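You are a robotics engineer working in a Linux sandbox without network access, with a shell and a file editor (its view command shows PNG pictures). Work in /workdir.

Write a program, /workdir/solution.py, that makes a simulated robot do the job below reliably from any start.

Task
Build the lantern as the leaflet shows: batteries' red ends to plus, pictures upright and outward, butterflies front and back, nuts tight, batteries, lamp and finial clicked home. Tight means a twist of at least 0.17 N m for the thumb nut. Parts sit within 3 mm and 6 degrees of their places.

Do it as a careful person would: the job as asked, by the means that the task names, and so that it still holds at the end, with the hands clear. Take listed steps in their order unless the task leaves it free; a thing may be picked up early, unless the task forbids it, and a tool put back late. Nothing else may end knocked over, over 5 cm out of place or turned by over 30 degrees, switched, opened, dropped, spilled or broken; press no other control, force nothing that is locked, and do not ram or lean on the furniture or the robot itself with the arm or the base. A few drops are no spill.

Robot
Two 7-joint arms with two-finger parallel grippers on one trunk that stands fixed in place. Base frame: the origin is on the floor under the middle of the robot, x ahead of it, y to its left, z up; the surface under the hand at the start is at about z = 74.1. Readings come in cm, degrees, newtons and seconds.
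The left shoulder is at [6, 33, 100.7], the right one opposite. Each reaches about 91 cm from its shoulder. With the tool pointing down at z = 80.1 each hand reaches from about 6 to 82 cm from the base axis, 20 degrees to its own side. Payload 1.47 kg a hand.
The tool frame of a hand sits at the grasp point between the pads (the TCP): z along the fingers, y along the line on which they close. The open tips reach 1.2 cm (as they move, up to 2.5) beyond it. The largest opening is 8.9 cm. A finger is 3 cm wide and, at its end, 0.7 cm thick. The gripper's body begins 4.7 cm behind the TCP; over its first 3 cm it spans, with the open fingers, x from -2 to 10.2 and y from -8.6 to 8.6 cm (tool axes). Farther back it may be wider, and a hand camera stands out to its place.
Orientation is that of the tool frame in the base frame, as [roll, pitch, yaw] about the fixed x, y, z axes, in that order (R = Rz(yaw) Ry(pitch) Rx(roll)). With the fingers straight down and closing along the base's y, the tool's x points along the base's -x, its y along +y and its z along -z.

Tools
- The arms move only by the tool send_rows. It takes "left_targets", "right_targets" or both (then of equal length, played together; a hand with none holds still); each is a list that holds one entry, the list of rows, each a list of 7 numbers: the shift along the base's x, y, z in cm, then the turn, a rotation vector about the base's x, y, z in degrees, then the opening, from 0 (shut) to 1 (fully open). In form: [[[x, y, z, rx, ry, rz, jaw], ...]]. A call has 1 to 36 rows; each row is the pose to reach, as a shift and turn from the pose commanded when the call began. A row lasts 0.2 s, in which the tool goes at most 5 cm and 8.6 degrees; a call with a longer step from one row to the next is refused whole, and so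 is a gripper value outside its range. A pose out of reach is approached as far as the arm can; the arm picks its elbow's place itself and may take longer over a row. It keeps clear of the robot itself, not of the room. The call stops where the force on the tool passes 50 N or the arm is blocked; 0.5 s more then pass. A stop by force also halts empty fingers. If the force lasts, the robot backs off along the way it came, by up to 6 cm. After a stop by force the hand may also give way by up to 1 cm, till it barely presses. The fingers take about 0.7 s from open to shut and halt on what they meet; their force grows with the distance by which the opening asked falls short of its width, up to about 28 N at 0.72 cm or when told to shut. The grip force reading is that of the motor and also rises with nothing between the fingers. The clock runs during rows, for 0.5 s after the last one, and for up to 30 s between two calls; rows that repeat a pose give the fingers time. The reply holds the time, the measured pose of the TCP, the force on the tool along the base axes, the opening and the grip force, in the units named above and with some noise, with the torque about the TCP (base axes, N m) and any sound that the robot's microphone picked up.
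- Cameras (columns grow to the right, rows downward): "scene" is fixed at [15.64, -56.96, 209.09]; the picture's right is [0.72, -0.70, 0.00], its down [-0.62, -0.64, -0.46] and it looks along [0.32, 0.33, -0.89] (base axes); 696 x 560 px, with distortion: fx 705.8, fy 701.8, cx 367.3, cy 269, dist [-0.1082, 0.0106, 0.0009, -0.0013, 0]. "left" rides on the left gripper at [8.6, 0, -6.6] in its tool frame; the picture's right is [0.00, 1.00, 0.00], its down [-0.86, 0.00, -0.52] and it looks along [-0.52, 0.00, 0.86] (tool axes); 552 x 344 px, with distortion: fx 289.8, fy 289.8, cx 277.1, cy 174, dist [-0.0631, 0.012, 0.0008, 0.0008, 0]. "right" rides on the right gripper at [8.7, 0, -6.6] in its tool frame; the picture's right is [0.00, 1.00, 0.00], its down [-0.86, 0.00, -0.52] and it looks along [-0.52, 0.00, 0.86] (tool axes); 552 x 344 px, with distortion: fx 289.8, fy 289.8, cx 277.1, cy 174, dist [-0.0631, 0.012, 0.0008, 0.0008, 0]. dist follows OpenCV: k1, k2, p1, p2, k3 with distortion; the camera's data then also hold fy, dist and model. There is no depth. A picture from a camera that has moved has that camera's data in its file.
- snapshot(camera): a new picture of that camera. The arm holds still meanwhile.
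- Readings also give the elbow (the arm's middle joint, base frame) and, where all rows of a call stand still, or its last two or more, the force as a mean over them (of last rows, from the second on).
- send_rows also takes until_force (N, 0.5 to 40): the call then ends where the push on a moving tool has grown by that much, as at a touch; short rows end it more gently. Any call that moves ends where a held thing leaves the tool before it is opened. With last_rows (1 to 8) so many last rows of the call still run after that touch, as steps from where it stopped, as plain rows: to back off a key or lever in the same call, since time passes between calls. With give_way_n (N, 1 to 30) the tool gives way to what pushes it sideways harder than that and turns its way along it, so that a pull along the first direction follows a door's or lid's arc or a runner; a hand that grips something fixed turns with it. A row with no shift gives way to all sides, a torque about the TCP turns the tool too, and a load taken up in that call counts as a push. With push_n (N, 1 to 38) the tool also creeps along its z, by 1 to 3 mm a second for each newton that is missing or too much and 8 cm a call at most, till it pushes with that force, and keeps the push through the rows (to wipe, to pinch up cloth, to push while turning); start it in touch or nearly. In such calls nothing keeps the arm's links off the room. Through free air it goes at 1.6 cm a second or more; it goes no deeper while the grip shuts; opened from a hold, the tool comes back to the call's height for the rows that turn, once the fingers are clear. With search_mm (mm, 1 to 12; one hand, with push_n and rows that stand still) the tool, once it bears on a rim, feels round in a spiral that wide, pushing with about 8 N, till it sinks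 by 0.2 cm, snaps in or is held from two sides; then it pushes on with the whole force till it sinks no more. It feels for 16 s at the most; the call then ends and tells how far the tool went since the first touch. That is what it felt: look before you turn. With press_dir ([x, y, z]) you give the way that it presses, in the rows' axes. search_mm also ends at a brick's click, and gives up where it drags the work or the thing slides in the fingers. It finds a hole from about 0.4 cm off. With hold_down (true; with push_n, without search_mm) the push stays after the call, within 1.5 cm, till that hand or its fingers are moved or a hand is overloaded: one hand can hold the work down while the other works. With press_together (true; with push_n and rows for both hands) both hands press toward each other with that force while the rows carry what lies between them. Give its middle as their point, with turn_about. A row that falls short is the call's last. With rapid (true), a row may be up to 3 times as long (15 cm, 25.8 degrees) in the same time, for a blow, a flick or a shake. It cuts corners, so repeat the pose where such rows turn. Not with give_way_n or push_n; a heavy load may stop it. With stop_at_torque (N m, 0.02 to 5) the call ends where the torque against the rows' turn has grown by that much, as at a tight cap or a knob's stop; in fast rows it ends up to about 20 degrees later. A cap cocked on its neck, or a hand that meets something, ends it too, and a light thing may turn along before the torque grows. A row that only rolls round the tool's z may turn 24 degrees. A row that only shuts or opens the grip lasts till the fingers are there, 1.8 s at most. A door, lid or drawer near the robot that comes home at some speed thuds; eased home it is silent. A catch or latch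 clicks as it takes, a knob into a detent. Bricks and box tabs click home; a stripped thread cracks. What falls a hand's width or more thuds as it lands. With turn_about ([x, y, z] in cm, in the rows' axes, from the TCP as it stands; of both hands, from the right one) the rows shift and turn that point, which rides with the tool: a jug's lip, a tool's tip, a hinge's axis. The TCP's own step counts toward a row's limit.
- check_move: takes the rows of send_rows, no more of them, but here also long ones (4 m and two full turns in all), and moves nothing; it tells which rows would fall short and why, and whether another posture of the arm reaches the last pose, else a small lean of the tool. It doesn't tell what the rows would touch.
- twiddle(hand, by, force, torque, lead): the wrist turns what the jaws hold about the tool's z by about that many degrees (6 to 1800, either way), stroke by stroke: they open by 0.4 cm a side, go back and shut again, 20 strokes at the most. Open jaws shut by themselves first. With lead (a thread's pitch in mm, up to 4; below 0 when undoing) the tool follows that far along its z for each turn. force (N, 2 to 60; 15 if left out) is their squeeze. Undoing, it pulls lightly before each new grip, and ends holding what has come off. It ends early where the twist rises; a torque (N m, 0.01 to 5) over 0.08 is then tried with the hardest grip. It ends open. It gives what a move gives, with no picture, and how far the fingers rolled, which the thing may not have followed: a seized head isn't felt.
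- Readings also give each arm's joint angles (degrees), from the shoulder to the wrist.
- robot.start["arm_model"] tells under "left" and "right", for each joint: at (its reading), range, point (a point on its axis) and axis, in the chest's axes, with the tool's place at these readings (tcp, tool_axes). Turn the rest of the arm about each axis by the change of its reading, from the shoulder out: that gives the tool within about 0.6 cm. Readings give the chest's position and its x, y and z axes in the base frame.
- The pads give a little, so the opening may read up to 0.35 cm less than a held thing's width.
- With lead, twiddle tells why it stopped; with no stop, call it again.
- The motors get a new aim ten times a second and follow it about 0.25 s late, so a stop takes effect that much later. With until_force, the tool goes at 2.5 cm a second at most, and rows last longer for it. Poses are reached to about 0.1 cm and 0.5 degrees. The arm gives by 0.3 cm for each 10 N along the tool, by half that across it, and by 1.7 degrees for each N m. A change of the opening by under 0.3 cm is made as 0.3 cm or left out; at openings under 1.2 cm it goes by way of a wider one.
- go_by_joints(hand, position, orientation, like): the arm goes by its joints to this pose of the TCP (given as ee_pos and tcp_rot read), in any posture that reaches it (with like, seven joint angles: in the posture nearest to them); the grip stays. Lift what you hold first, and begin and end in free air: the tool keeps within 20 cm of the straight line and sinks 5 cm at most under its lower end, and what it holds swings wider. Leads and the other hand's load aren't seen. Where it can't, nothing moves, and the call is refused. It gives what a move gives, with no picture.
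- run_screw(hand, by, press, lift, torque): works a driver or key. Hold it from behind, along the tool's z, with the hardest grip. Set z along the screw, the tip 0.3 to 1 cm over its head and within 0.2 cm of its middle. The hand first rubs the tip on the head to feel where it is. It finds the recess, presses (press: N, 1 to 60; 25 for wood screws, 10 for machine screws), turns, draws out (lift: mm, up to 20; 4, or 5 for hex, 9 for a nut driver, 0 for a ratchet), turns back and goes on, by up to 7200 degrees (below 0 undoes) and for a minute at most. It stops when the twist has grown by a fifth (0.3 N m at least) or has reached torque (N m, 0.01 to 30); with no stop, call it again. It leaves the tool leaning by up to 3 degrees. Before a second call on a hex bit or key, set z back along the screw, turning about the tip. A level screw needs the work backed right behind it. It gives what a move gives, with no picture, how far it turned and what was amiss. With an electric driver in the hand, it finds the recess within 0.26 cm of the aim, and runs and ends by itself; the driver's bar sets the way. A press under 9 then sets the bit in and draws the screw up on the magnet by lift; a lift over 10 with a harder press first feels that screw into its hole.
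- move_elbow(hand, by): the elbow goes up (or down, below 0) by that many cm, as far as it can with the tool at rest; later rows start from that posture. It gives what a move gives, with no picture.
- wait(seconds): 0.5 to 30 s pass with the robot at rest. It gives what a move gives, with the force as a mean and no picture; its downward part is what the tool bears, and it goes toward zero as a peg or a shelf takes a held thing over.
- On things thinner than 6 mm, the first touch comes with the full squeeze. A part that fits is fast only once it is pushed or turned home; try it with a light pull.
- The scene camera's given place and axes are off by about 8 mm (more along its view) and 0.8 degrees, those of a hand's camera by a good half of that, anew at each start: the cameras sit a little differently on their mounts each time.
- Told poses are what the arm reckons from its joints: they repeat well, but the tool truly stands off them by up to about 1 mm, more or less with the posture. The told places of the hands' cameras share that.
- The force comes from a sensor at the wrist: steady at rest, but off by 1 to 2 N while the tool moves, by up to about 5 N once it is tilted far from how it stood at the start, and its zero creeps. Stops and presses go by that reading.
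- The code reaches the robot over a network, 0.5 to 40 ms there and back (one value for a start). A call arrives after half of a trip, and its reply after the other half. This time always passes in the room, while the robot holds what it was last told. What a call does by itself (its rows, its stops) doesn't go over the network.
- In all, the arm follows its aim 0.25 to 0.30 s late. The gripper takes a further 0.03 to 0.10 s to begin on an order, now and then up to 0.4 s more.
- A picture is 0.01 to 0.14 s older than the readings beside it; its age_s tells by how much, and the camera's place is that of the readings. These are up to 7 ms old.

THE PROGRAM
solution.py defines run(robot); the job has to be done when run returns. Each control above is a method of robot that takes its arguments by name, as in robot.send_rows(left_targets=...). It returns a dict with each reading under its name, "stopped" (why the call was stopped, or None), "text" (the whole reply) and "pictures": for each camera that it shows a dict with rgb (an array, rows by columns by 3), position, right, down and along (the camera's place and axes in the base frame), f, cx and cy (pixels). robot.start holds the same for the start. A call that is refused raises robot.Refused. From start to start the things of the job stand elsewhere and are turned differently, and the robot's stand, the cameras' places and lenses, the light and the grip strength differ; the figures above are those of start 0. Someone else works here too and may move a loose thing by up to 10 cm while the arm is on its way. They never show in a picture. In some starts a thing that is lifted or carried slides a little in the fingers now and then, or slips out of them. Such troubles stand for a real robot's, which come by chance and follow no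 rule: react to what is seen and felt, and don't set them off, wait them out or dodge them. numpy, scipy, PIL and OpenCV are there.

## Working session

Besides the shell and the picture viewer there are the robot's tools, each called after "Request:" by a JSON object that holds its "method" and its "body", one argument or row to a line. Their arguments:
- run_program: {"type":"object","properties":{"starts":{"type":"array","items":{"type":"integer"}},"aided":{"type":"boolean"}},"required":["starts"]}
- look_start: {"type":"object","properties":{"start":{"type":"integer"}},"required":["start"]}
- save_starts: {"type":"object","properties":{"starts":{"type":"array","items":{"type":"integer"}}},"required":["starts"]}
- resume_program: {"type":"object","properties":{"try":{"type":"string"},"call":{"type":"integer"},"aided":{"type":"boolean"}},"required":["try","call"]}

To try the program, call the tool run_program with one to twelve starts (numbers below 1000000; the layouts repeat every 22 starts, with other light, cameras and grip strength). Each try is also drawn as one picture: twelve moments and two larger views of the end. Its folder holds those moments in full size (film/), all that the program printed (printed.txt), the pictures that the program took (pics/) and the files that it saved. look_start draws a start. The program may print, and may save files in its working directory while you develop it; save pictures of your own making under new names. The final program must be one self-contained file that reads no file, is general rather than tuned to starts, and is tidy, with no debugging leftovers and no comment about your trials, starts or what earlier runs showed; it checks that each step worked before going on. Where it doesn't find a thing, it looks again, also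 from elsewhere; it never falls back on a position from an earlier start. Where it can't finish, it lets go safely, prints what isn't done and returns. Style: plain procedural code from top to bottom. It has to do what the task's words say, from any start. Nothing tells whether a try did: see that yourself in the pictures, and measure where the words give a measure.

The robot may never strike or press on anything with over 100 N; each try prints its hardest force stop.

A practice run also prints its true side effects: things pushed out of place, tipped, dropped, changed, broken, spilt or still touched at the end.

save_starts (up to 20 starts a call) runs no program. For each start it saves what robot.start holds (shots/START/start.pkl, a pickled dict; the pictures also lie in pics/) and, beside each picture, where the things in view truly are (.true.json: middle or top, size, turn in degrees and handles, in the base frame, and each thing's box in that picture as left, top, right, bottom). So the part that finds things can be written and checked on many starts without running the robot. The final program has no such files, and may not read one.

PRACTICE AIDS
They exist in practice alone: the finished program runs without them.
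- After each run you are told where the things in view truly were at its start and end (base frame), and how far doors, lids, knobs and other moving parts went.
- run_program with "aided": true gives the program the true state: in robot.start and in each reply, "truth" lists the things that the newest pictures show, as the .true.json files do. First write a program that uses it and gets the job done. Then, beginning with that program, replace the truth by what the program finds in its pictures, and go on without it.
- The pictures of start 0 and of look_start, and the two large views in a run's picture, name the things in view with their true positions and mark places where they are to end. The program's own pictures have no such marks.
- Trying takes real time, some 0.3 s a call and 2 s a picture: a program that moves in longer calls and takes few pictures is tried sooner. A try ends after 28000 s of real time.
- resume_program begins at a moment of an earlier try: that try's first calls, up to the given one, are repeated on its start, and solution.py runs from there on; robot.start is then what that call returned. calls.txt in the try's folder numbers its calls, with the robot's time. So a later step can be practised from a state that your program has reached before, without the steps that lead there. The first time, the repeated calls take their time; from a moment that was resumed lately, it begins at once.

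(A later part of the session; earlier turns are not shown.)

```bash
cd /workdir && cat src/40*.py
```

```text
# ---------------------------------------------------------------- planning
# The "shop" is a dict with the robot and its last reply, the arms, the table's height, the things that were found
# (kind, pose and, once built in, the seat in the base's frame), the low clutter that is not part of the kit, and the
# poses of the tool at which a grasp has failed.

# How a part is set down: the heights over its goal at which it is lined up, how far the tool may tilt, the ledge
# (a height over the table) that the fingers must stay over, and how far the part may slide down once it is let go.
PLAINLY = {"heights": (3,), "most_tilt": 63, "ledge": 0.0, "slide": 0.3}


def tool_at(position, yaw, pitch=0.0):
    """The tool pointing down with its camera looking towards yaw, and pitched that way."""
    return shift(*position) @ turn(Z, yaw) @ turn(Y, 180 - pitch)


HANDIEST = (41, 0)
PARKED = {hand: tool_at([36, 40 * SIDE[hand], 106], 60 * SIDE[hand]) for hand in HANDS}


def other_hand(hand):
    return HANDS[hand == "left"]


def tilt(tool):
    return 180 - lean(tool)


def hand_boxes(narrow, wide):
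    """The room that the hand takes at openings from narrow to wide, as boxes (x0, x1, y0, y1, z0, z1) for y >= 0."""
    tip, half = tip_depth(narrow), min(wide, FULL_OPENING) / 2
    return np.array([[-1.55, 1.55, narrow / 2, half + 0.75, -3, tip], [-0.8, 0.8, half, half + 1.45, -3, tip - 1],
                     [-1.5, 1.5, half, half + 2.5, -5, tip - 3.5], [-1.3, 1.3, half, min(half + 5.1, 8.6), -10, tip - 5.3],
                     [-2.2, 3.2, -1, 5.3, -15, -4.6], [-3.8, 3.8, -1, 5.3, -15, -7.9], [-5.6, 0, -1, 2, -12, -8.2],
                     [0, 10.8, -1, 1.6, -12, -6.5], [-5.5, 5.5, -1, 5.5, -28, -14]])


def gap_to_boxes(points, boxes):
    if not len(points):
        return 99.0
    points = points.T.copy()
    return np.maximum(boxes[:, ::2, None] - points, points - boxes[:, 1::2, None]).max(axis=1).min()


def hand_gap(tool, boxes, points):
    """The hand's distance from the nearest of the points."""
    local = apply(inverse(tool), points)
    local[:, 1] = np.abs(local[:, 1])
    return gap_to_boxes(local[(local[:, 1] < 13) & (np.abs(local[:, 0] - 2) < 13) & (local[:, 2] < 7)], boxes)


def body_height(tool, boxes):
    """The height of the lowest corner of the hand, leaving out the fingers."""
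    spans = boxes[2:].reshape(-1, 3, 2) * tool[2, :3, None]
    return tool[2, 3] + np.min(spans[:, 0].min(axis=1) - np.abs(spans[:, 1, 1]) + spans[:, 2].min(axis=1))


def finger_height(tool, opening):
    """The height of the lowest corner of the fingertips."""
    return tool[2, 3] + tip_depth(opening) * tool[2, 2] - 1.55 * abs(tool[2, 0])


def load_gap(kind, pose, points):
    cloud = cloud_of(KINDS[kind]["shape"])
    return gap_to_boxes(apply(inverse(pose), points), np.c_[cloud.min(axis=0), cloud.max(axis=0)].reshape(1, 6))


def forearm_gap(arm, joints, points):
    places = arm_shape(arm, joints)[0]
    links = np.r_[np.linspace(places[3], places[4], 6), places[5:]]
    near = points[points[:, 2] > links[:, 2].min() - 12]
    return length(near[:, None] - links).min() - 6.5 if len(near) else 99.0


def obstacles(shop, *left_out):
    return np.concatenate([shop["clutter"]] + [points_of(thing) for thing in others_than(shop, *left_out)])


def others_than(shop, *left_out):
    return [thing for thing in shop["things"] if not any(thing is other for other in left_out)]


def posture_for(shop, hand, tool, points):
    """The most relaxed posture that reaches a pose with the wrist off the trunk, the table and the other arm, and the forearm
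    off the points. As there may be walls, the arm stays about within the robot's width unless the tool itself is farther out."""
    for joints in postures(shop[hand], tool)[:36:6]:
        places = np.r_[arm_shape(shop[hand], joints)[0], [tool[:3, 3]]]
        narrow = np.abs(places[:4, 1]).max() < 46 and np.abs(places[4:, 1]).max() < max(44, abs(tool[1, 3]) + 6)
        apart = length(np.maximum((places[4:, :2] - PARKED[other_hand(hand)][:2, 3]) * [1, SIDE[hand]], 0)).min() > 20
        if narrow and apart and np.all(places[4:7, ::2] > [19, shop["table"] + 9]) and forearm_gap(shop[hand], joints, points) > 2:
            return joints
    return None


def pose_cost(shop, hand, tool, boxes, points):
    """How awkward and how tight a pose of the hand is; infinite where it cannot be taken."""
    if not within_reach(shop[hand], tool) or body_height(tool, boxes) < shop["table"] + 0.8:
        return np.inf
    gap = hand_gap(tool, boxes, points)
    joints = None if gap < 0.05 else posture_for(shop, hand, tool, points)
    return np.inf if joints is None else 0.4 * strain(joints) + 1.5 / (min(gap, 3) + 0.2)


def grasps(part):
    """The ways to pinch a part as it lies, the plainest first: each with the tool in the part's frame as "grip".
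    Where a slanting finger's corner would meet the table, the part is taken nearer to that corner."""
    floor, found = points_of(part)[:, 2].min(), []
    for pinch, width, deepest in KINDS[part["kind"]]["pinches"]:
        pose = part["pose"] @ pinch
        if tilt(pose) > 56 or abs(pose[2, 1]) > 0.25:
            continue
        room = max(pose[2, 3] - floor - max(0.14, (width / 2 + 1.6) * abs(pose[2, 1])), 0.2)
        for aside, least in ((0, 0.7 * deepest), (0.6, 0.7 * deepest), (1.2, 0.21), (1.5, 0.15)):
            depth = min((room - (1.55 - aside) * abs(pose[2, 0])) / -pose[2, 2], deepest)
            if depth > least:
                found.append({"grip": pinch @ shift(aside * np.sign(pose[2, 0].round(1)), 0, depth - tip_depth(width)),
                              "width": width, "depth": depth,
                              "cost": tilt(pose) / 10 + 15 * abs(pose[2, 1]) + 1.5 * aside ** 2 + width / 3 - depth})
                break
    return sorted(found, key=lambda grasp: grasp["cost"])


def backed_off(tool, distance):
    """Where the hand comes from on its way to a grasp."""
    return shift(*distance * unit(0.7 * Z - tool[:3, 2])) @ tool


def taking_cost(shop, hand, tool, width, points):
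    """How awkward it is to pinch something with the tool at a pose, and the opening with which to come."""
    unsighted = hand_gap(tool, np.array([[2, 6, -1, 1, -4, 0], [5, 9, -1, 1, -7, -3]]), points) < 0
    failures = sum(length(step_between(tool, failed) / [2, 2, 2, 25, 25, 25]) < 1 for failed in shop["failed"])
    for play, cost in ((1.6, 0), (0.7, 1)):
        boxes = hand_boxes(width, width + play)
        if hand_gap(tool, boxes, points) > 0.3 or play < 1:
            cost += pose_cost(shop, hand, tool, boxes, points)
            if cost < np.inf and all(pose_cost(shop, hand, backed_off(tool, d), boxes, points) < np.inf for d in (3, 7)):
                return cost + 2 * unsighted + 4 * failures, width + play
    return np.inf, None


def best_plan(shop, part, start, goals, how):
    """The cheapest hand, grasp and goal with which to take a part from the pose start and set it down, or None.
    The goals are (pose, cost) pairs."""
    points, best = obstacles(shop, part), {"cost": np.inf}
    beside = points[points[:, 2] > points_of({**part, "pose": start})[:, 2].min() + 0.4]
    for grasp, hand in itertools.product(grasps({**part, "pose": start}), HANDS):
        options = [goal for goal in goals if tilt(goal[0] @ grasp["grip"]) < how["most_tilt"]]
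        if not options or grasp["cost"] + min(cost for _, cost in options) + 2 > best["cost"]:
            continue
        taking, opening = taking_cost(shop, hand, start @ grasp["grip"], grasp["width"], beside)
        boxes = hand_boxes(grasp["width"], grasp["width"] + LETTING_GO)
        for goal, cost in options:
            tool = goal @ grasp["grip"]
            slide = max(shop["table"] + how["ledge"] - finger_height(tool, grasp["width"]), 0)
            cost += grasp["cost"] + taking + tilt(tool) / 20 + 0.5 * shop[hand]["parked"]
            if cost + 1 < best["cost"] and slide < how["slide"]:
                cost += pose_cost(shop, hand, shift(z=slide) @ tool, boxes, points)
                if cost < best["cost"] and pose_cost(shop, hand, shift(z=how["heights"][0]) @ tool, boxes, points) < np.inf:
                    best = {**grasp, "cost": cost, "hand": hand, "opening": opening, "goal": goal}
    return best if best["cost"] < np.inf else None


def free_places(shop, part, radius):
    """Places on the table, well apart, with nothing else within radius: the handiest for both arms first."""
    points, chosen = obstacles(shop, part)[::2, :2], []
    places = np.array(list(itertools.product(np.arange(28, 62, 2), np.arange(-30, 31, 2), [shop["table"]])))
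    gaps = np.array([length(points - place[:2]).min() for place in places]) - radius
    for index in np.argsort(length(places[:, :2] - HANDIEST) - 1.5 * np.minimum(gaps, 5)):
        if gaps[index] > 0 and all(length(places[index] - other) > 7 for other in chosen):
            chosen.append(places[index])
    return chosen


def stopovers(shop, part):
    """Poses in which a part can be left on a free part of the table."""
    places = free_places(shop, part, length(np.ptp(cloud_of(KINDS[part["kind"]]["shape"]), axis=0)) / 2 + 3)[:4]
    poses = [turn(Z, yaw) @ rest for _, rest, period, twists in rests_of(part["kind"], True) if rest is not IN_RACK
             for yaw in (range(0, 360, 45) if period or len(twists) > 1 else [0])]
    return [shift(*place) @ pose for place in places for pose in poses]


def relay_plan(shop, part, goals, how):
    """The first leg of a part's way to one of the goals by one or two stopovers, or None.
    A nut is too low for slanting fingers to bring it right down to the table."""
    stops, onto_table = stopovers(shop, part), {**PLAINLY, "slide": 1.4} if part["kind"] == "nut" else PLAINLY
    for manner in (how, onto_table):
        onward = [best_plan(shop, part, stop, goals, manner) for stop in stops]
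        goals = [(stop @ turn(Z, twist), plan["cost"]) for stop, plan in zip(stops, onward) if plan
                 for twist in (ROUND[::3] if how["turns"] == ROUND else [0])]
        plan = best_plan(shop, part, part["pose"], goals, onto_table)
        if plan:
            return plan
    return None


def drag_plan(shop, part):
    """The hand, its pose with the shut fingertips on a part, and the shift that draws the part to more room.
    None if there is no way, or the part stands tall."""
    cloud, points, boxes = points_of(part), obstacles(shop, part), hand_boxes(0, 0)
    if np.ptp(cloud[:, 2]) > 5 and lean(part["pose"]) < 8:
        return None
    central = cloud[length((cloud - cloud.mean(axis=0))[:, :2]) < 1.3]
    top = np.r_[central[central[:, 2] > central[:, 2].max() - 1.5, :2].mean(axis=0), central[:, 2].max()]
    near = points[length(points - top) < 25, None, :2]

    def crowding(way):
        gaps = [length(near - (cloud[::4] + share * way)[:, :2]).min(axis=1) for share in (0.3, 0.6, 1)]
        return np.sum(np.exp(-np.array(gaps))) + length((top + way)[:2] - HANDIEST)

    tools = [tool_at(top, yaw, pitch) @ shift(-1.55 * np.sign(pitch), 0, -tip_depth(0))
             for yaw in range(0, 360, 30) for pitch in (0, -20, 20, -35, -50, -62)]
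    for way in sorted((3 + 0.6 * length(np.ptp(cloud, axis=0))) * circle(16), key=crowding)[:4]:
        choices = [(tilt(tool) / 5 + sum(pose_cost(shop, hand, shift(*offset) @ tool, boxes, points) for offset in (0 * Z, 3 * Z, way / 2, way)),
                    hand, tool) for hand in HANDS for tool in tools]
        cost, hand, tool = min(choices, key=lambda choice: choice[0])
        if cost < np.inf:
            return hand, tool, way
    return None
```

Request:
{"method": "run_program", "body": {
  "starts": [124,125,126,127,128,129,130,131,132,133,134,135],
  "aided": true
}}

```text
start 124: the program ran to its end; ended at 761 s after 559 calls; force stops 0; side effects: none; picture: runs/030_start124/film.png
truly, at the start (base frame, cm): lantern base middle [52.7, -3.2, 79.5], turned 104.0 degrees; amber shade middle [63.3, -38.6, 75.7], turned 136.0 degrees; grooved post middle [53.6, 20.6, 77.7], turned -79.0 degrees; grooved post middle [51.8, 28.4, 77.7], turned -119.0 degrees; grooved post middle [64.4, 26.2, 77.7], turned -56.0 degrees; grooved post middle [60.1, 29.6, 77.7], turned -81.0 degrees; butterfly panel middle [71.3, 5.3, 78.0], turned -76.0 degrees; tulip panel middle [68.7, 15.5, 78.0], turned -76.0 degrees; butterfly panel middle [75.1, 17.2, 78.0], turned -76.0 degrees; tulip panel middle [77.7, 6.9, 78.0], turned -76.0 degrees; top frame middle [69.6, -12.9, 73.6], turned -100.0 degrees; lantern roof middle [76.1, -41.3, 75.6], turned 108.0 degrees; battery middle [49.8, -17.5, 73.8], turned 35.0 degrees; battery middle [62.7, 35.6, 73.8], turned -116.0 degrees; lamp unit middle [36.1, -21.7, 75.5], turned -135.0 degrees; thumb nut middle [66.6, -24.8, 73.8], turned -88.0 degrees
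truly, at the end (base frame, cm): lantern base middle [53.0, -3.4, 79.5], turned 106.0 degrees; amber shade middle [53.0, -3.3, 79.8], turned 1.0 degrees; grooved post middle [58.7, -6.5, 79.1], turned -73.0 degrees; grooved post middle [56.2, 2.4, 79.1], turned 16.0 degrees; grooved post middle [49.9, -9.1, 79.1], turned 16.0 degrees; grooved post middle [47.3, -0.2, 79.1], turned -74.0 degrees; butterfly panel middle [57.5, -2.0, 79.2], turned 106.0 degrees; tulip panel middle [51.7, 1.2, 79.2], turned -164.0 degrees; butterfly panel middle [48.6, -4.7, 79.2], turned -74.0 degrees; top frame middle [53.1, -3.3, 84.2], turned -164.0 degrees; lantern roof middle [53.1, -3.2, 86.6], turned -146.0 degrees; lamp unit middle [53.0, -3.4, 77.3], turned -74.0 degrees; thumb nut middle [49.8, -9.1, 86.0], turned -176.0 degrees; thumb nut middle [58.7, -6.5, 86.0], turned -36.0 degrees; thumb nut middle [56.2, 2.3, 86.0], turned -19.0 degrees; thumb nut middle [47.3, -0.2, 86.0], turned -177.0 degrees
Trying again, as the battery was not seen between the fingers.
The lantern is built.

start 125: the program ran to its end; ended at 743 s after 569 calls; force stops 0; side effects: none; picture: runs/030_start125/film.png
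truly, at the start (base frame, cm): lantern base middle [59.2, 1.1, 81.3], turned -97.0 degrees; amber shade middle [47.0, 3.0, 77.5], turned 99.0 degrees; grooved post middle [43.9, 21.5, 79.5], turned -106.0 degrees; grooved post middle [49.2, 30.3, 79.5], turned -64.0 degrees; grooved post middle [56.5, 31.8, 79.5], turned -127.0 degrees; grooved post middle [57.6, 23.3, 79.5], turned -96.0 degrees; butterfly panel middle [70.9, 6.1, 79.8], turned -93.0 degrees; tulip panel middle [71.5, 16.7, 79.8], turned -93.0 degrees; butterfly panel middle [78.1, 16.3, 79.8], turned -93.0 degrees; tulip panel middle [77.5, 5.7, 79.8], turned -93.0 degrees; top frame middle [71.4, -17.7, 75.4], turned -2.0 degrees; lantern roof middle [70.2, -30.5, 77.4], turned -68.0 degrees; battery middle [76.3, 29.9, 75.6], turned 154.0 degrees; battery middle [65.5, 17.2, 75.6], turned 150.0 degrees; lamp unit middle [41.4, -12.6, 77.3], turned 127.0 degrees; thumb nut middle [57.4, -11.5, 75.6], turned -82.0 degrees
truly, at the end (base frame, cm): lantern base middle [33.9, 0.0, 81.3], turned -91.0 degrees; amber shade middle [33.9, 0.0, 81.6], turned -144.0 degrees; grooved post middle [29.4, 4.7, 80.9], turned 89.0 degrees; grooved post middle [29.2, -4.5, 80.9], turned -2.0 degrees; grooved post middle [38.6, 4.5, 80.9], turned 179.0 degrees; grooved post middle [38.4, -4.7, 80.9], turned 179.0 degrees; butterfly panel middle [29.2, 0.2, 81.0], turned -91.0 degrees; tulip panel middle [33.8, -4.7, 81.0], turned -2.0 degrees; butterfly panel middle [38.6, 0.0, 81.0], turned 89.0 degrees; tulip panel middle [34.0, 4.7, 81.0], turned 178.0 degrees; top frame middle [34.0, 0.1, 86.0], turned 89.0 degrees; lantern roof middle [34.0, 0.1, 88.4], turned -159.0 degrees; lamp unit middle [33.9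, 0.0, 79.1], turned -91.0 degrees; thumb nut middle [29.2, -4.5, 87.8], turned 141.0 degrees; thumb nut middle [38.4, -4.7, 87.8], turned 63.0 degrees; thumb nut middle [29.4, 4.7, 87.8], turned 77.0 degrees
The lantern is built.

start 126: the program ran to its end; ended at 1137 s after 774 calls; force stops 0; side effects: none; picture: runs/030_start126/film.png
truly, at the start (base frame, cm): lantern base middle [59.0, -13.6, 79.4], turned -90.0 degrees; amber shade middle [38.4, -36.5, 75.6], turned 103.0 degrees; grooved post middle [58.0, 12.1, 77.6], turned -122.0 degrees; grooved post middle [50.3, 10.4, 77.6], turned -110.0 degrees; grooved post middle [52.6, 18.4, 77.6], turned -79.0 degrees; grooved post middle [72.9, 23.7, 77.6], turned -56.0 degrees; butterfly panel middle [69.1, -4.3, 78.0], turned -89.0 degrees; tulip panel middle [68.9, 6.3, 78.0], turned -89.0 degrees; butterfly panel middle [75.5, 6.4, 78.0], turned -89.0 degrees; tulip panel middle [75.7, -4.2, 78.0], turned -89.0 degrees; top frame middle [70.6, -27.8, 73.5], turned -87.0 degrees; lantern roof middle [70.2, -52.2, 75.6], turned -17.0 degrees; battery middle [73.1, 15.8, 73.7], turned -34.0 degrees; battery middle [81.8, 14.1, 73.7], turned 22.0 degrees; lamp unit middle [41.2, -5.8, 75.4], turned -4.0 degrees; thumb nut middle [53.4, -29.5, 73.7], turned -62.0 degrees
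truly, at the end (base frame, cm): lantern base middle [31.9, 12.0, 79.4], turned -45.0 degrees; amber shade middle [32.0, 12.1, 79.7], turned 106.0 degrees; grooved post middle [31.9, 18.6, 79.0], turned 136.0 degrees; grooved post middle [25.4, 12.0, 79.0], turned 46.0 degrees; grooved post middle [32.0, 5.5, 79.0], turned -45.0 degrees; grooved post middle [38.4, 12.1, 79.0], turned -133.0 degrees; butterfly panel middle [28.7, 8.7, 79.2], turned -45.0 degrees; tulip panel middle [35.3, 8.7, 79.2], turned 45.0 degrees; butterfly panel middle [35.2, 15.3, 79.2], turned 135.0 degrees; top frame middle [31.9, 12.2, 84.1], turned 45.0 degrees; lantern roof middle [31.9, 12.2, 86.6], turned -62.0 degrees; lamp unit middle [31.9, 12.0, 77.2], turned 135.0 degrees; thumb nut middle [25.4, 12.0, 85.9], turned -77.0 degrees; thumb nut middle [31.9, 18.5, 85.9], turned -92.0 degrees; thumb nut middle [32.0, 5.5, 85.9], turned 91.0 degrees; thumb nut middle [38.4, 12.1, 85.9], turned -53.0 degrees
Trying again, as the hand was stopped on its way up.
Trying again, as the hand was stopped on its way across.
The lantern is built.

start 127: the program ran to its end; ended at 1000 s after 646 calls; force stops 0; side effects: lantern nut is still touched; picture: runs/030_start127/film.png
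truly, at the start (base frame, cm): lantern base middle [59.2, -0.8, 80.8], turned -111.0 degrees; amber shade middle [53.7, -46.9, 77.0], turned 55.0 degrees; grooved post middle [62.9, 18.3, 79.0], turned -82.0 degrees; grooved post middle [54.2, 24.6, 79.0], turned -65.0 degrees; grooved post middle [57.5, 19.5, 79.0], turned -69.0 degrees; grooved post middle [66.4, 30.2, 79.0], turned -61.0 degrees; butterfly panel middle [72.2, 2.2, 79.3], turned -101.0 degrees; tulip panel middle [74.2, 12.7, 79.3], turned -101.0 degrees; butterfly panel middle [80.7, 11.5, 79.3], turned -101.0 degrees; tulip panel middle [78.7, 1.0, 79.3], turned -101.0 degrees; top frame middle [73.0, -19.5, 74.9], turned -97.0 degrees; lantern roof middle [68.7, -35.4, 76.9], turned -59.0 degrees; battery middle [40.3, -4.0, 75.1], turned 101.0 degrees; battery middle [71.4, -8.9, 75.1], turned -14.0 degrees; lamp unit middle [44.8, -30.7, 76.8], turned 98.0 degrees; thumb nut middle [54.5, -18.2, 75.1], turned 64.0 degrees
truly, at the end (base frame, cm): lantern base middle [37.8, 13.9, 80.8], turned -90.0 degrees; amber shade middle [37.8, 13.9, 81.1], turned -118.0 degrees; grooved post middle [42.4, 9.3, 80.4], turned -180.0 degrees; grooved post middle [33.2, 9.2, 80.4], turned -180.0 degrees; grooved post middle [42.4, 18.5, 80.4], turned -180.0 degrees; tulip panel middle [37.8, 9.1, 80.5], turned 0.0 degrees; butterfly panel middle [42.5, 13.8, 80.5], turned 90.0 degrees; tulip panel middle [37.8, 18.6, 80.5], turned -180.0 degrees; top frame middle [37.9, 13.9, 85.5], turned -180.0 degrees; lantern roof middle [68.7, -35.4, 76.9], turned -59.0 degrees; lamp unit middle [37.8, 13.9, 78.6], turned -90.0 degrees; thumb nut middle [42.4, 9.3, 87.3], turned 33.0 degrees; thumb nut middle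 [33.2, 9.3, 87.3], turned -4.0 degrees; thumb nut middle [33.2, 18.5, 87.3], turned -73.0 degrees; thumb nut middle [46.4, 14.1, 78.1], turned -134.0 degrees; crystal finial middle [59.9, -34.8, 76.0], turned -128.0 degrees
Trying again, as the base slipped out.
Trying again, as the hand was stopped on its way up.
Trying again, as the nut slipped out.
Trying again, as the nut was not seen between the fingers.
Trying again, as the hand was stopped on its way across.
Trying again, as no free way was found.
Trying again, as no free way was found.
Trying again, as no free way was found.
Trying again, as no free way was found.
Trying again, as no free way was found.
Trying again, as no free way was found.
Trying again, as no free way was found.
Trying again, as no free way was found.
Trying again, as no free way was found.
Trying again, as no free way was found.
Trying again, as no free way was found.
Trying again, as no free way was found.
Trying again, as no free way was found.
Trying again, as no free way was found.
Giving up, as no free way was found. Not built in: nut, roof, finial.
Trying again, as no free way was found.
Trying again, as no free way was found.
Trying again, as no free way was found.
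Trying again, as no free way was found.
Trying again, as no free way was found.
Trying again, as no free way was found.
Trying again, as no free way was found.
Trying again, as no free way was found.
Trying again, as no free way was found.
Trying again, as no free way was found.
Trying again, as no free way was found.
Trying again, as no free way was found.
Trying again, as no free way was found.
Trying again, as no free way was found.
Trying again, as no free way was found.
The hands could not be parked, as no free way was found.

start 128: the program ran to its end; ended at 952 s after 607 calls; force stops 0; side effects: none; picture: runs/030_start128/film.png
truly, at the start (base frame, cm): lantern base middle [49.7, 1.3, 80.5], turned 84.0 degrees; amber shade middle [47.7, -18.3, 76.7], turned 0.0 degrees; grooved post middle [59.6, 22.2, 78.7], turned -134.0 degrees; grooved post middle [44.6, 16.3, 78.7], turned -61.0 degrees; grooved post middle [65.9, 24.6, 78.7], turned -98.0 degrees; grooved post middle [70.3, 32.0, 78.7], turned -116.0 degrees; butterfly panel middle [67.0, 4.3, 79.0], turned -82.0 degrees; tulip panel middle [65.5, 14.8, 79.0], turned -82.0 degrees; butterfly panel middle [72.1, 15.7, 79.0], turned -82.0 degrees; tulip panel middle [73.5, 5.2, 79.0], turned -82.0 degrees; top frame middle [64.9, -15.7, 74.6], turned 173.0 degrees; lantern roof middle [67.8, -43.0, 76.6], turned -51.0 degrees; battery middle [65.0, -4.8, 74.8], turned 17.0 degrees; battery middle [59.9, 15.5, 74.8], turned -61.0 degrees; lamp unit middle [40.0, -19.5, 76.5], turned -12.0 degrees; thumb nut middle [48.0, -9.1, 74.8], turned -80.0 degrees
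truly, at the end (base frame, cm): lantern base middle [49.3, 1.5, 80.5], turned 88.0 degrees; amber shade middle [49.3, 1.5, 80.8], turned -121.0 degrees; grooved post middle [54.1, 5.9, 80.1], turned 178.0 degrees; grooved post middle [53.7, -3.3, 80.1], turned -3.0 degrees; grooved post middle [44.8, 6.2, 80.1], turned -2.0 degrees; grooved post middle [44.5, -2.9, 80.1], turned -92.0 degrees; tulip panel middle [49.5, 6.2, 80.2], turned 178.0 degrees; butterfly panel middle [44.6, 1.7, 80.2], turned -92.0 degrees; top frame middle [49.3, 1.5, 85.2], turned 178.0 degrees; lantern roof middle [49.4, 1.6, 87.6], turned 38.0 degrees; lamp unit middle [49.3, 1.5, 78.3], turned 88.0 degrees; thumb nut middle [44.5, -2.9, 87.0], turned -46.0 degrees; thumb nut middle [44.9, 6.3, 87.0], turned 86.0 degrees; thumb nut middle [53.7, -3.3, 87.0], turned 159.0 degrees; thumb nut middle [54.0, 5.9, 87.0], turned 27.0 degrees; crystal finial middle [49.4, 1.6, 90.9], turned 16.0 degrees
Trying again, as the nut slipped out.
The lantern is built.

start 129: the program ran to its end; ended at 1031 s after 704 calls; force stops 0; side effects: none; picture: runs/030_start129/film.png
truly, at the start (base frame, cm): lantern base middle [52.7, -4.0, 80.7], turned 92.0 degrees; amber shade middle [47.8, -17.9, 76.9], turned -50.0 degrees; grooved post middle [66.1, 11.1, 78.9], turned -85.0 degrees; grooved post middle [51.1, 21.2, 78.9], turned -104.0 degrees; grooved post middle [59.9, 27.0, 78.9], turned -94.0 degrees; grooved post middle [67.3, 35.9, 78.9], turned -54.0 degrees; butterfly panel middle [71.7, 5.5, 79.2], turned -96.0 degrees; tulip panel middle [72.7, 16.1, 79.2], turned -96.0 degrees; butterfly panel middle [79.3, 15.4, 79.2], turned -96.0 degrees; tulip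 panel middle [78.3, 4.9, 79.2], turned -96.0 degrees; top frame middle [69.6, -18.2, 74.8], turned -93.0 degrees; lantern roof middle [57.5, -42.6, 76.8], turned 62.0 degrees; battery middle [71.0, -7.3, 75.0], turned 3.0 degrees; battery middle [66.1, 22.9, 75.0], turned -6.0 degrees; lamp unit middle [37.6, 6.3, 76.7], turned 88.0 degrees; thumb nut middle [54.6, -18.5, 75.0], turned -96.0 degrees
truly, at the end (base frame, cm): lantern base middle [40.2, -7.9, 80.7], turned 89.0 degrees; amber shade middle [40.2, -8.0, 81.0], turned -29.0 degrees; grooved post middle [35.7, -3.3, 80.3], turned 0.0 degrees; grooved post middle [44.8, -12.6, 80.3], turned 179.0 degrees; grooved post middle [44.9, -3.4, 80.3], turned 179.0 degrees; grooved post middle [35.6, -12.5, 80.3], turned 89.0 degrees; butterfly panel middle [44.9, -8.0, 80.4], turned 89.0 degrees; tulip panel middle [40.3, -3.3, 80.4], turned 179.0 degrees; butterfly panel middle [35.6, -7.9, 80.4], turned -91.0 degrees; tulip panel middle [40.2, -12.6, 80.4], turned -1.0 degrees; top frame middle [40.3, -7.9, 85.4], turned 180.0 degrees; lamp unit middle [40.2, -7.9, 78.5], turned 89.0 degrees; thumb nut middle [35.6, -3.3, 87.2], turned -82.0 degrees; thumb nut middle [44.8, -12.6, 87.2], turned -17.0 degrees; thumb nut middle [44.8, -3.4, 87.2], turned 116.0 degrees; crystal finial middle [40.3, -7.9, 91.1], turned -37.0 degrees
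Trying again, as the hand was stopped on its way up.
Trying again, as the hand was stopped on its way up.
Trying again, as the nut slipped out.
Trying again, as the hand was stopped on its way up.
Trying again, as the hand was stopped on its way up.
The lantern is built.

start 130: the program ran to its end; ended at 921 s after 594 calls; force stops 0; side effects: none; picture: runs/030_start130/film.png
truly, at the start (base frame, cm): lantern base middle [55.2, -8.8, 80.3], turned 9.0 degrees; amber shade middle [63.0, -34.0, 76.5], turned -90.0 degrees; grooved post middle [61.8, 18.5, 78.5], turned -104.0 degrees; grooved post middle [55.5, 16.9, 78.5], turned -110.0 degrees; grooved post middle [58.4, 23.8, 78.5], turned -122.0 degrees; grooved post middle [70.3, 16.0, 78.5], turned -115.0 degrees; butterfly panel middle [70.3, -3.6, 78.8], turned -87.0 degrees; tulip panel middle [69.7, 7.0, 78.8], turned -87.0 degrees; butterfly panel middle [76.3, 7.4, 78.8], turned -87.0 degrees; tulip panel middle [76.9, -3.2, 78.8], turned -87.0 degrees; top frame middle [73.4, -21.8, 74.4], turned -97.0 degrees; lantern roof middle [62.1, -44.5, 76.4], turned -120.0 degrees; battery middle [75.0, 30.7, 74.6], turned -120.0 degrees; battery middle [48.6, 11.3, 74.6], turned -154.0 degrees; lamp unit middle [54.3, -31.7, 76.3], turned 159.0 degrees; thumb nut middle [51.5, -23.3, 74.6], turned -84.0 degrees
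truly, at the end (base frame, cm): lantern base middle [55.5, -8.9, 80.3], turned 8.0 degrees; amber shade middle [55.5, -8.9, 80.6], turned 16.0 degrees; grooved post middle [59.4, -3.7, 79.9], turned -171.0 degrees; grooved post middle [51.5, -14.1, 79.9], turned 7.0 degrees; grooved post middle [60.7, -12.9, 79.9], turned 8.0 degrees; grooved post middle [50.3, -5.0, 79.9], turned 97.0 degrees; butterfly panel middle [56.1, -13.6, 80.0], turned 8.0 degrees; tulip panel middle [60.2, -8.4, 80.0], turned 98.0 degrees; butterfly panel middle [54.9, -4.3, 80.0], turned -172.0 degrees; tulip panel middle [50.8, -9.6, 80.0], turned -82.0 degrees; top frame middle [55.6, -8.9, 85.0], turned -82.0 degrees; lantern roof middle [55.7, -8.9, 87.4], turned -113.0 degrees; lamp unit middle [55.5, -8.9, 78.1], turned -172.0 degrees; thumb nut middle [60.7, -12.9, 86.8], turned -150.0 degrees; thumb nut middle [51.6, -14.1, 86.8], turned 116.0 degrees; thumb nut middle [59.4, -3.7, 86.8], turned -27.0 degrees
Trying again, as the hand was stopped on its way across.
Trying again, as the battery was not seen between the fingers.
Trying again, as the tulip cannot be reached.
The lantern is built.

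start 131: the program ran to its end; ended at 1001 s after 700 calls; force stops 0; side effects: none; picture: runs/030_start131/film.png
truly, at the start (base frame, cm): lantern base middle [60.0, -3.3, 80.3], turned 92.0 degrees; amber shade middle [38.3, -26.3, 76.5], turned 39.0 degrees; grooved post middle [60.5, 20.3, 78.5], turned -89.0 degrees; grooved post middle [49.9, 25.7, 78.5], turned -60.0 degrees; grooved post middle [60.8, 28.0, 78.5], turned -74.0 degrees; grooved post middle [63.2, 33.5, 78.5], turned -91.0 degrees; butterfly panel middle [70.6, 14.8, 78.9], turned -119.0 degrees; tulip panel middle [75.7, 24.1, 78.9], turned -119.0 degrees; butterfly panel middle [81.5, 21.0, 78.9], turned -119.0 degrees; tulip panel middle [76.4, 11.7, 78.9], turned -119.0 degrees; top frame middle [74.6, -16.1, 74.4], turned -92.0 degrees; lantern roof middle [72.4, -35.6, 76.5], turned -129.0 degrees; battery middle [43.6, -11.7, 74.6], turned -171.0 degrees; battery middle [76.6, 35.6, 74.6], turned 148.0 degrees; lamp unit middle [43.7, 0.6, 76.3], turned -156.0 degrees; thumb nut middle [55.3, -22.6, 74.6], turned -146.0 degrees
truly, at the end (base frame, cm): lantern base middle [39.3, 15.3, 80.3], turned 102.0 degrees; amber shade middle [39.3, 15.4, 80.6], turned 110.0 degrees; grooved post middle [42.8, 20.8, 79.9], turned 12.0 degrees; grooved post middle [44.8, 11.8, 79.9], turned -168.0 degrees; grooved post middle [33.8, 18.9, 79.9], turned -76.0 degrees; butterfly panel middle [43.9, 16.3, 80.1], turned 102.0 degrees; butterfly panel middle [34.7, 14.4, 80.1], turned -78.0 degrees; tulip panel middle [38.3, 20.0, 80.1], turned -168.0 degrees; top frame middle [39.3, 15.4, 85.0], turned -168.0 degrees; lamp unit middle [39.3, 15.3, 78.1], turned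 102.0 degrees; resin pen middle [62.2, 45.4, 75.8], turned -92.0 degrees; resin pen middle [62.4, 50.2, 75.8], turned -92.0 degrees; pen rest middle [62.7, 50.3, 74.8], turned -92.0 degrees
Trying again, as the hand was stopped on its way up.
Trying again, as the hand was stopped on its way down.
Trying again, as the hand was stopped on its way across.
The lantern is built.

start 132: the program ran to its end; ended at 808 s after 585 calls; force stops 0; side effects: none; picture: runs/030_start132/film.png
truly, at the start (base frame, cm): lantern base middle [39.8, -11.0, 80.6], turned -8.0 degrees; amber shade middle [60.8, -4.4, 76.7], turned 40.0 degrees; grooved post middle [47.6, 11.7, 78.7], turned -132.0 degrees; grooved post middle [43.9, 1.9, 78.7], turned -79.0 degrees; grooved post middle [68.8, 16.2, 78.7], turned -118.0 degrees; grooved post middle [59.8, 9.3, 78.7], turned -66.0 degrees; butterfly panel middle [70.5, -13.4, 79.1], turned -82.0 degrees; tulip panel middle [69.0, -2.9, 79.1], turned -82.0 degrees; butterfly panel middle [75.6, -2.0, 79.1], turned -82.0 degrees; tulip panel middle [77.1, -12.5, 79.1], turned -82.0 degrees; top frame middle [74.0, -27.2, 74.6], turned -81.0 degrees; lantern roof middle [58.8, -53.4, 76.7], turned -139.0 degrees; battery middle [83.4, 9.9, 74.8], turned 63.0 degrees; battery middle [58.1, -16.0, 74.8], turned 137.0 degrees; lamp unit middle [71.3, -40.6, 76.5], turned 99.0 degrees; thumb nut middle [51.4, -29.4, 74.8], turned -73.0 degrees
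truly, at the end (base frame, cm): lantern base middle [40.1, -11.0, 80.6], turned -8.0 degrees; amber shade middle [40.1, -10.9, 80.9], turned -22.0 degrees; grooved post middle [44.0, -16.2, 80.1], turned 82.0 degrees; grooved post middle [34.9, -14.8, 80.1], turned 80.0 degrees; grooved post middle [36.3, -5.7, 80.1], turned 172.0 degrees; grooved post middle [45.4, -7.1, 80.1], turned -9.0 degrees; top frame middle [40.2, -10.9, 85.2], turned 172.0 degrees; lantern roof middle [40.2, -10.9, 87.7], turned -133.0 degrees; lamp unit middle [40.1, -11.0, 78.4], turned -9.0 degrees; thumb nut middle [34.9, -14.9, 87.0], turned -127.0 degrees; thumb nut middle [45.3, -7.1, 87.0], turned 33.0 degrees; thumb nut middle [44.0, -16.2, 87.0], turned -148.0 degrees; thumb nut middle [36.2, -5.8, 87.0], turned -91.0 degrees; crystal finial middle [40.2, -10.9, 91.0], turned -110.0 degrees; wax pot middle [50.2, 49.9, 75.2], turned -86.0 degrees; resin pen middle [54.4, 43.3, 76.0], turned -86.0 degrees
Trying again, as the lamp was not seen in its place.
The lantern is built.

start 133: the program ran to its end; ended at 738 s after 523 calls; force stops 0; side effects: none; picture: runs/030_start133/film.png
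truly, at the start (base frame, cm): lantern base middle [51.6, -2.2, 80.9], turned 155.0 degrees; amber shade middle [64.3, 4.5, 77.1], turned 171.0 degrees; grooved post middle [49.6, 10.3, 79.1], turned -86.0 degrees; grooved post middle [53.5, 29.6, 79.1], turned -78.0 degrees; grooved post middle [48.7, 23.6, 79.1], turned -64.0 degrees; grooved post middle [57.9, 32.7, 79.1], turned -42.0 degrees; butterfly panel middle [72.6, 14.6, 79.5], turned -62.0 degrees; tulip panel middle [67.7, 24.0, 79.5], turned -62.0 degrees; butterfly panel middle [73.6, 27.1, 79.5], turned -62.0 degrees; tulip panel middle [78.5, 17.7, 79.5], turned -62.0 degrees; top frame middle [81.8, -16.3, 75.0], turned -85.0 degrees; lantern roof middle [78.2, -37.1, 77.0], turned -120.0 degrees; battery middle [42.0, 26.3, 75.2], turned 115.0 degrees; battery middle [49.5, 16.0, 75.2], turned -73.0 degrees; lamp unit middle [54.8, -23.4, 76.9], turned 0.0 degrees; thumb nut middle [67.8, -14.5, 75.2], turned -157.0 degrees
truly, at the end (base frame, cm): lantern base middle [51.6, -2.0, 80.9], turned 155.0 degrees; amber shade middle [51.5, -2.0, 81.2], turned 174.0 degrees; grooved post middle [57.7, 0.2, 80.5], turned 155.0 degrees; grooved post middle [45.4, -4.3, 80.5], turned -24.0 degrees; grooved post middle [49.3, 4.1, 80.5], turned -25.0 degrees; grooved post middle [53.8, -8.1, 80.5], turned -115.0 degrees; butterfly panel middle [53.4, 2.2, 80.7], turned 155.0 degrees; tulip panel middle [47.3, 0.0, 80.7], turned -115.0 degrees; butterfly panel middle [49.6, -6.3, 80.7], turned -25.0 degrees; tulip panel middle [55.8, -4.0, 80.7], turned 65.0 degrees; top frame middle [51.6, -1.9, 85.6], turned -25.0 degrees; lantern roof middle [51.7, -1.9, 88.0], turned 33.0 degrees; lamp unit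 middle [51.6, -2.0, 78.7], turned 155.0 degrees; thumb nut middle [49.3, 4.1, 87.4], turned 177.0 degrees; thumb nut middle [45.5, -4.3, 87.4], turned 93.0 degrees; thumb nut middle [57.7, 0.2, 87.4], turned 90.0 degrees
The lantern is built.

start 134: the program ran to its end; ended at 810 s after 598 calls; force stops 0; side effects: none; picture: runs/030_start134/film.png
truly, at the start (base frame, cm): lantern base middle [65.7, -3.4, 80.7], turned -83.0 degrees; amber shade middle [54.0, -40.0, 76.9], turned 99.0 degrees; grooved post middle [59.1, 16.2, 78.9], turned -114.0 degrees; grooved post middle [66.3, 13.1, 78.9], turned -86.0 degrees; grooved post middle [67.0, 19.4, 78.9], turned -69.0 degrees; grooved post middle [63.0, 27.2, 78.9], turned -81.0 degrees; butterfly panel middle [74.9, 2.3, 79.3], turned -82.0 degrees; tulip panel middle [73.4, 12.8, 79.3], turned -82.0 degrees; butterfly panel middle [79.9, 13.7, 79.3], turned -82.0 degrees; tulip panel middle [81.4, 3.2, 79.3], turned -82.0 degrees; top frame middle [76.5, -19.4, 74.8], turned -78.0 degrees; lantern roof middle [79.1, -40.3, 76.9], turned -168.0 degrees; battery middle [70.8, 30.1, 75.0], turned 98.0 degrees; battery middle [49.9, -10.0, 75.0], turned -76.0 degrees; lamp unit middle [51.3, -21.9, 76.7], turned -154.0 degrees; thumb nut middle [63.5, -18.8, 75.0], turned -162.0 degrees
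truly, at the end (base frame, cm): lantern base middle [39.9, 5.6, 80.7], turned -90.0 degrees; amber shade middle [39.9, 5.6, 81.0], turned -22.0 degrees; grooved post middle [35.3, 10.2, 80.3], turned -180.0 degrees; grooved post middle [35.4, 1.0, 80.3], turned 90.0 degrees; grooved post middle [44.5, 10.2, 80.3], turned 0.0 degrees; grooved post middle [44.6, 1.1, 80.3], turned 180.0 degrees; butterfly panel middle [35.2, 5.6, 80.5], turned -90.0 degrees; tulip panel middle [40.0, 0.9, 80.5], turned 0.0 degrees; butterfly panel middle [44.6, 5.7, 80.5], turned 91.0 degrees; tulip panel middle [40.0, 10.2, 80.5], turned -180.0 degrees; top frame middle [40.0, 5.7, 85.4], turned -180.0 degrees; lantern roof middle [40.1, 5.7, 87.9], turned 103.0 degrees; lamp unit middle [39.9, 5.6, 78.5], turned -90.0 degrees; thumb nut middle [35.3, 10.2, 87.2], turned 123.0 degrees; thumb nut middle [44.6, 1.1, 87.2], turned 117.0 degrees; thumb nut middle [35.4, 1.0, 87.2], turned -139.0 degrees
The lantern is built.

start 135: the program ran to its end; ended at 808 s after 583 calls; force stops 0; side effects: none; picture: runs/030_start135/film.png
truly, at the start (base frame, cm): lantern base middle [62.1, 7.8, 80.7], turned -80.0 degrees; amber shade middle [73.8, -19.1, 76.9], turned 145.0 degrees; grooved post middle [54.9, 26.2, 78.9], turned -85.0 degrees; grooved post middle [46.4, 25.5, 78.9], turned -71.0 degrees; grooved post middle [58.9, 28.9, 78.9], turned -59.0 degrees; grooved post middle [52.6, 31.2, 78.9], turned -105.0 degrees; butterfly panel middle [72.1, 12.4, 79.2], turned -80.0 degrees; tulip panel middle [70.3, 22.9, 79.2], turned -80.0 degrees; butterfly panel middle [76.9, 24.0, 79.2], turned -80.0 degrees; tulip panel middle [78.6, 13.5, 79.2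], turned -80.0 degrees; top frame middle [75.6, -5.9, 74.8], turned -78.0 degrees; lantern roof middle [51.0, -34.3, 76.8], turned -162.0 degrees; battery middle [40.3, 12.9, 75.0], turned 51.0 degrees; battery middle [57.0, 42.2, 75.0], turned 79.0 degrees; lamp unit middle [58.9, -8.1, 76.7], turned 98.0 degrees; thumb nut middle [60.5, -15.3, 75.0], turned -118.0 degrees
truly, at the end (base frame, cm): lantern base middle [40.0, -4.1, 80.7], turned -91.0 degrees; amber shade middle [40.0, -4.1, 81.0], turned -56.0 degrees; grooved post middle [35.4, -8.7, 80.3], turned -90.0 degrees; grooved post middle [35.4, 0.6, 80.3], turned -92.0 degrees; grooved post middle [44.6, 0.4, 80.3], turned 180.0 degrees; grooved post middle [44.5, -8.8, 80.3], turned 90.0 degrees; butterfly panel middle [35.3, -4.1, 80.4], turned -90.0 degrees; tulip panel middle [40.0, -8.8, 80.4], turned -1.0 degrees; butterfly panel middle [44.7, -4.2, 80.4], turned 89.0 degrees; tulip panel middle [40.0, 0.5, 80.4], turned 180.0 degrees; top frame middle [40.1, -4.0, 85.4], turned 179.0 degrees; lantern roof middle [40.1, -4.0, 87.8], turned 153.0 degrees; lamp unit middle [40.0, -4.1, 78.5], turned -90.0 degrees; thumb nut middle [35.4, 0.6, 87.2], turned -134.0 degrees; thumb nut middle [44.6, -8.7, 87.2], turned -167.0 degrees; thumb nut middle [44.6, 0.5, 87.2], turned -124.0 degrees
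Trying again, as the battery was not seen between the fingers.
The lantern is built.
```

```bash
cd /workdir && awk '/STEP 16.0/{f=1} f{print}' runs/030_start127/trace.txt | grep -v ' lantern ' | cut -c1-250 | head -110
```

```text
#600 t900 === STEP 16.0 nut cpu 125.33
#600 t900 take nut right 3.5 tilt 0.03 0.0 2.24 [52.9 -30.98 74.37]
   .601 go_b r  [52.91 -31.0 84.23] F [-0.2 0.6 -0.2] T [-0.1 -0.01 -0.01] o 2.81
   .602 send r  [52.91 -30.98 84.23] F [-0.2 0.7 -0.2] T [-0.11 -0.01 -0.01] o 3.81
   .604 send r  [52.85 -30.85 79.58] F [0.0 0.6 -0.3] T [-0.1 0.01 -0.01] o 3.81
#605 t906 near nut 0.98 0.81 [-0.01 0.03 -0.0 -0.0 -0.0 -0.0]
   .606 send r {'until_force': 6} [52.91 -30.85 77.18] F [-0.1 0.6 -0.2] T [-0.1 0.0 -0.02] o 3.81
   .607 send r  [52.9 -30.85 77.18] F [-0.2 0.5 -0.1] T [-0.08 0.01 -0.01] o 2.24
   .608 send r  [52.88 -30.92 80.2] F [0.0 0.6 -0.5] T [-0.11 0.01 -0.02] o 2.24
   .609 go_b r  [55.11 -25.05 81.8] F [-0.2 0.6 -0.5] T [-0.08 -0.01 -0.01] o 2.24
   .610 go_b r  [56.32 -18.91 83.6] F [-0.2 0.7 -0.5] T [-0.12 -0.01 -0.04] o 2.24
   .611 go_b r  [56.69 -12.42 85.44] F [0.2 0.3 -0.7] T [-0.06 0.04 0.0] o 2.24
   .612 go_b r  [55.95 -5.79 87.23] F [0.2 0.7 -0.2] T [-0.11 0.02 -0.02] o 2.24
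   .613 go_b r  [54.05 0.76 89.1] F [0.2 0.2 -0.7] T [-0.05 0.04 -0.03] o 2.24
   .614 go_b r  [51.23 7.07 91.04] F [-0.2 0.6 -0.2] T [-0.1 -0.02 0.0] o 2.24
   .615 go_b r  [47.33 13.05 93.01] F [-0.1 0.4 0.0] T [-0.07 0.01 -0.01] o 0.0 heard: thud stopped (right hand): the held thing left the tool; the commanded pose is now the measured one
#615 t918 TROUBLE the hand was stopped on its way across
   .616 send r  [47.23 13.11 93.0] F [-0.1 0.5 -0.1] T [-0.09 0.0 -0.01] o 2.81
   .617 send r  [47.21 13.09 95.99] F [-0.2 0.4 0.1] T [-0.07 -0.02 -0.01] o 2.81
   .618 go_b r  [27.31 7.77 101.86] F [-0.3 0.6 0.0] T [-0.09 -0.02 -0.02] o 2.81
   .619 send r  [27.33 7.75 101.85] F [-0.2 0.5 -0.1] T [-0.08 -0.02 -0.02] o 8.87
   .621 go_b r  [48.48 7.76 101.85] F [0.0 0.3 -0.2] T [-0.05 0.01 0.0] o 8.87
   .623 go_b r  [40.75 18.84 104.13] F [-0.2 0.3 0.1] T [-0.06 0.0 -0.02] o 8.87
   .625 go_b r  [47.38 3.22 96.53] F [-0.1 0.4 -0.2] T [-0.06 -0.01 -0.01] o 8.87
   .627 go_b r  [37.54 13.04 96.55] F [0.1 0.7 -0.1] T [-0.12 0.04 -0.02] o 8.87
   .629 go_b r  [51.02 15.17 98.38] F [-0.3 0.6 0.1] T [-0.11 -0.04 -0.03] o 8.87
#630 t956 candidate nut 0.0 [46.45 14.09 74.38] 0.02 0.78
   .631 go_b r  [50.33 14.19 87.11] F [-0.3 0.3 0.0] T [-0.06 -0.02 0.0] o 8.87
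   .633 send r  [50.33 14.08 94.29] F [0.1 0.2 0.0] T [-0.04 0.03 -0.02] o 8.87
   .634 go_b r  [46.38 11.26 93.24] F [0.1 1.0 -0.2] T [-0.16 0.04 -0.01] o 8.87
   .636 go_b r  [43.58 14.08 93.3] F [0.2 0.1 -0.4] T [-0.03 0.07 -0.02] o 8.87
#637 t972 confirm nut [46.49 14.09 74.46] 2.16 0.88
#637 t972 take nut left 18.05 tilt 52.92 55.0 2.24 [46.49 14.09 74.4]
   .638 go_b r  [35.93 -40.0 106.04] F [0.2 0.5 0.1] T [-0.09 0.04 -0.01] o 8.87
   .639 send l  [35.97 40.0 105.99] F [0.3 0.2 0.3] T [-0.03 0.05 0.0] o 3.88
   .640 go_b l  [51.05 14.04 83.37] F [0.7 0.2 0.5] T [-0.06 0.02 0.04] o 3.88
   .642 send l  [48.56 14.11 79.46] F [1.0 0.1 0.6] T [-0.05 0.03 0.03] o 3.88
#643 t997 near nut 0.99 0.86 [0.01 -0.01 -0.0 0.0 0.0 -0.01]
   .644 send l {'until_force': 6} [47.31 14.06 77.34] F [0.6 0.3 0.5] T [-0.07 0.0 0.05] o 3.88
   .645 send l  [47.3 14.07 77.32] F [0.7 0.2 0.6] T [-0.05 0.01 0.03] o 2.24
   .646 send l  [47.32 14.08 80.33] F [0.7 0.1 -0.1] T [-0.04 0.05 0.03] o 2.24
#646 t1000 TROUBLE no free way was found
#646 t1000 TROUBLE no free way was found
#646 t1000 TROUBLE no free way was found
#646 t1000 TROUBLE no free way was found
#646 t1000 TROUBLE no free way was found
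#646 t1000 TROUBLE no free way was found
#646 t1000 TROUBLE no free way was found
#646 t1000 TROUBLE no free way was found
#646 t1000 TROUBLE no free way was found
#646 t1000 TROUBLE no free way was found
#646 t1000 TROUBLE no free way was found
#646 t1000 TROUBLE no free way was found
#646 t1000 TROUBLE no free way was found
#646 t1000 TROUBLE no free way was found
#646 t1000 GIVING UP Traceback (most recent call last):
  File "solution.py", line 1764, in run
    build(shop, todo)
    ~~~~~^^^^^^^^^^^^
  File "solution.py", line 1749, in build
    persist(shop, build_in, todo[0])
    ~~~~~~~^^^^^^^^^^^^^^^^^^^^^^^^^
  File "solution.py", line 1502, in persist
    raise LookupError(trouble)
LookupError: no free way was found

#646 t1000 TROUBLE no free way was found
#646 t1000 TROUBLE no free way was found
#646 t1000 TROUBLE no free way was found
#646 t1000 TROUBLE no free way was found
#646 t1000 TROUBLE no free way was found
#646 t1000 TROUBLE no free way was found
#646 t1000 TROUBLE no free way was found
#646 t1000 TROUBLE no free way was found
#646 t1000 TROUBLE no free way was found
#646 t1000 TROUBLE no free way was found
#646 t1000 TROUBLE no free way was found
#646 t1000 TROUBLE no free way was found
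#646 t1000 TROUBLE no free way was found
#646 t1000 TROUBLE no free way was found
#646 t1000 TROUBLE no free way was found
#646 t1000 END cpu 190.13
```

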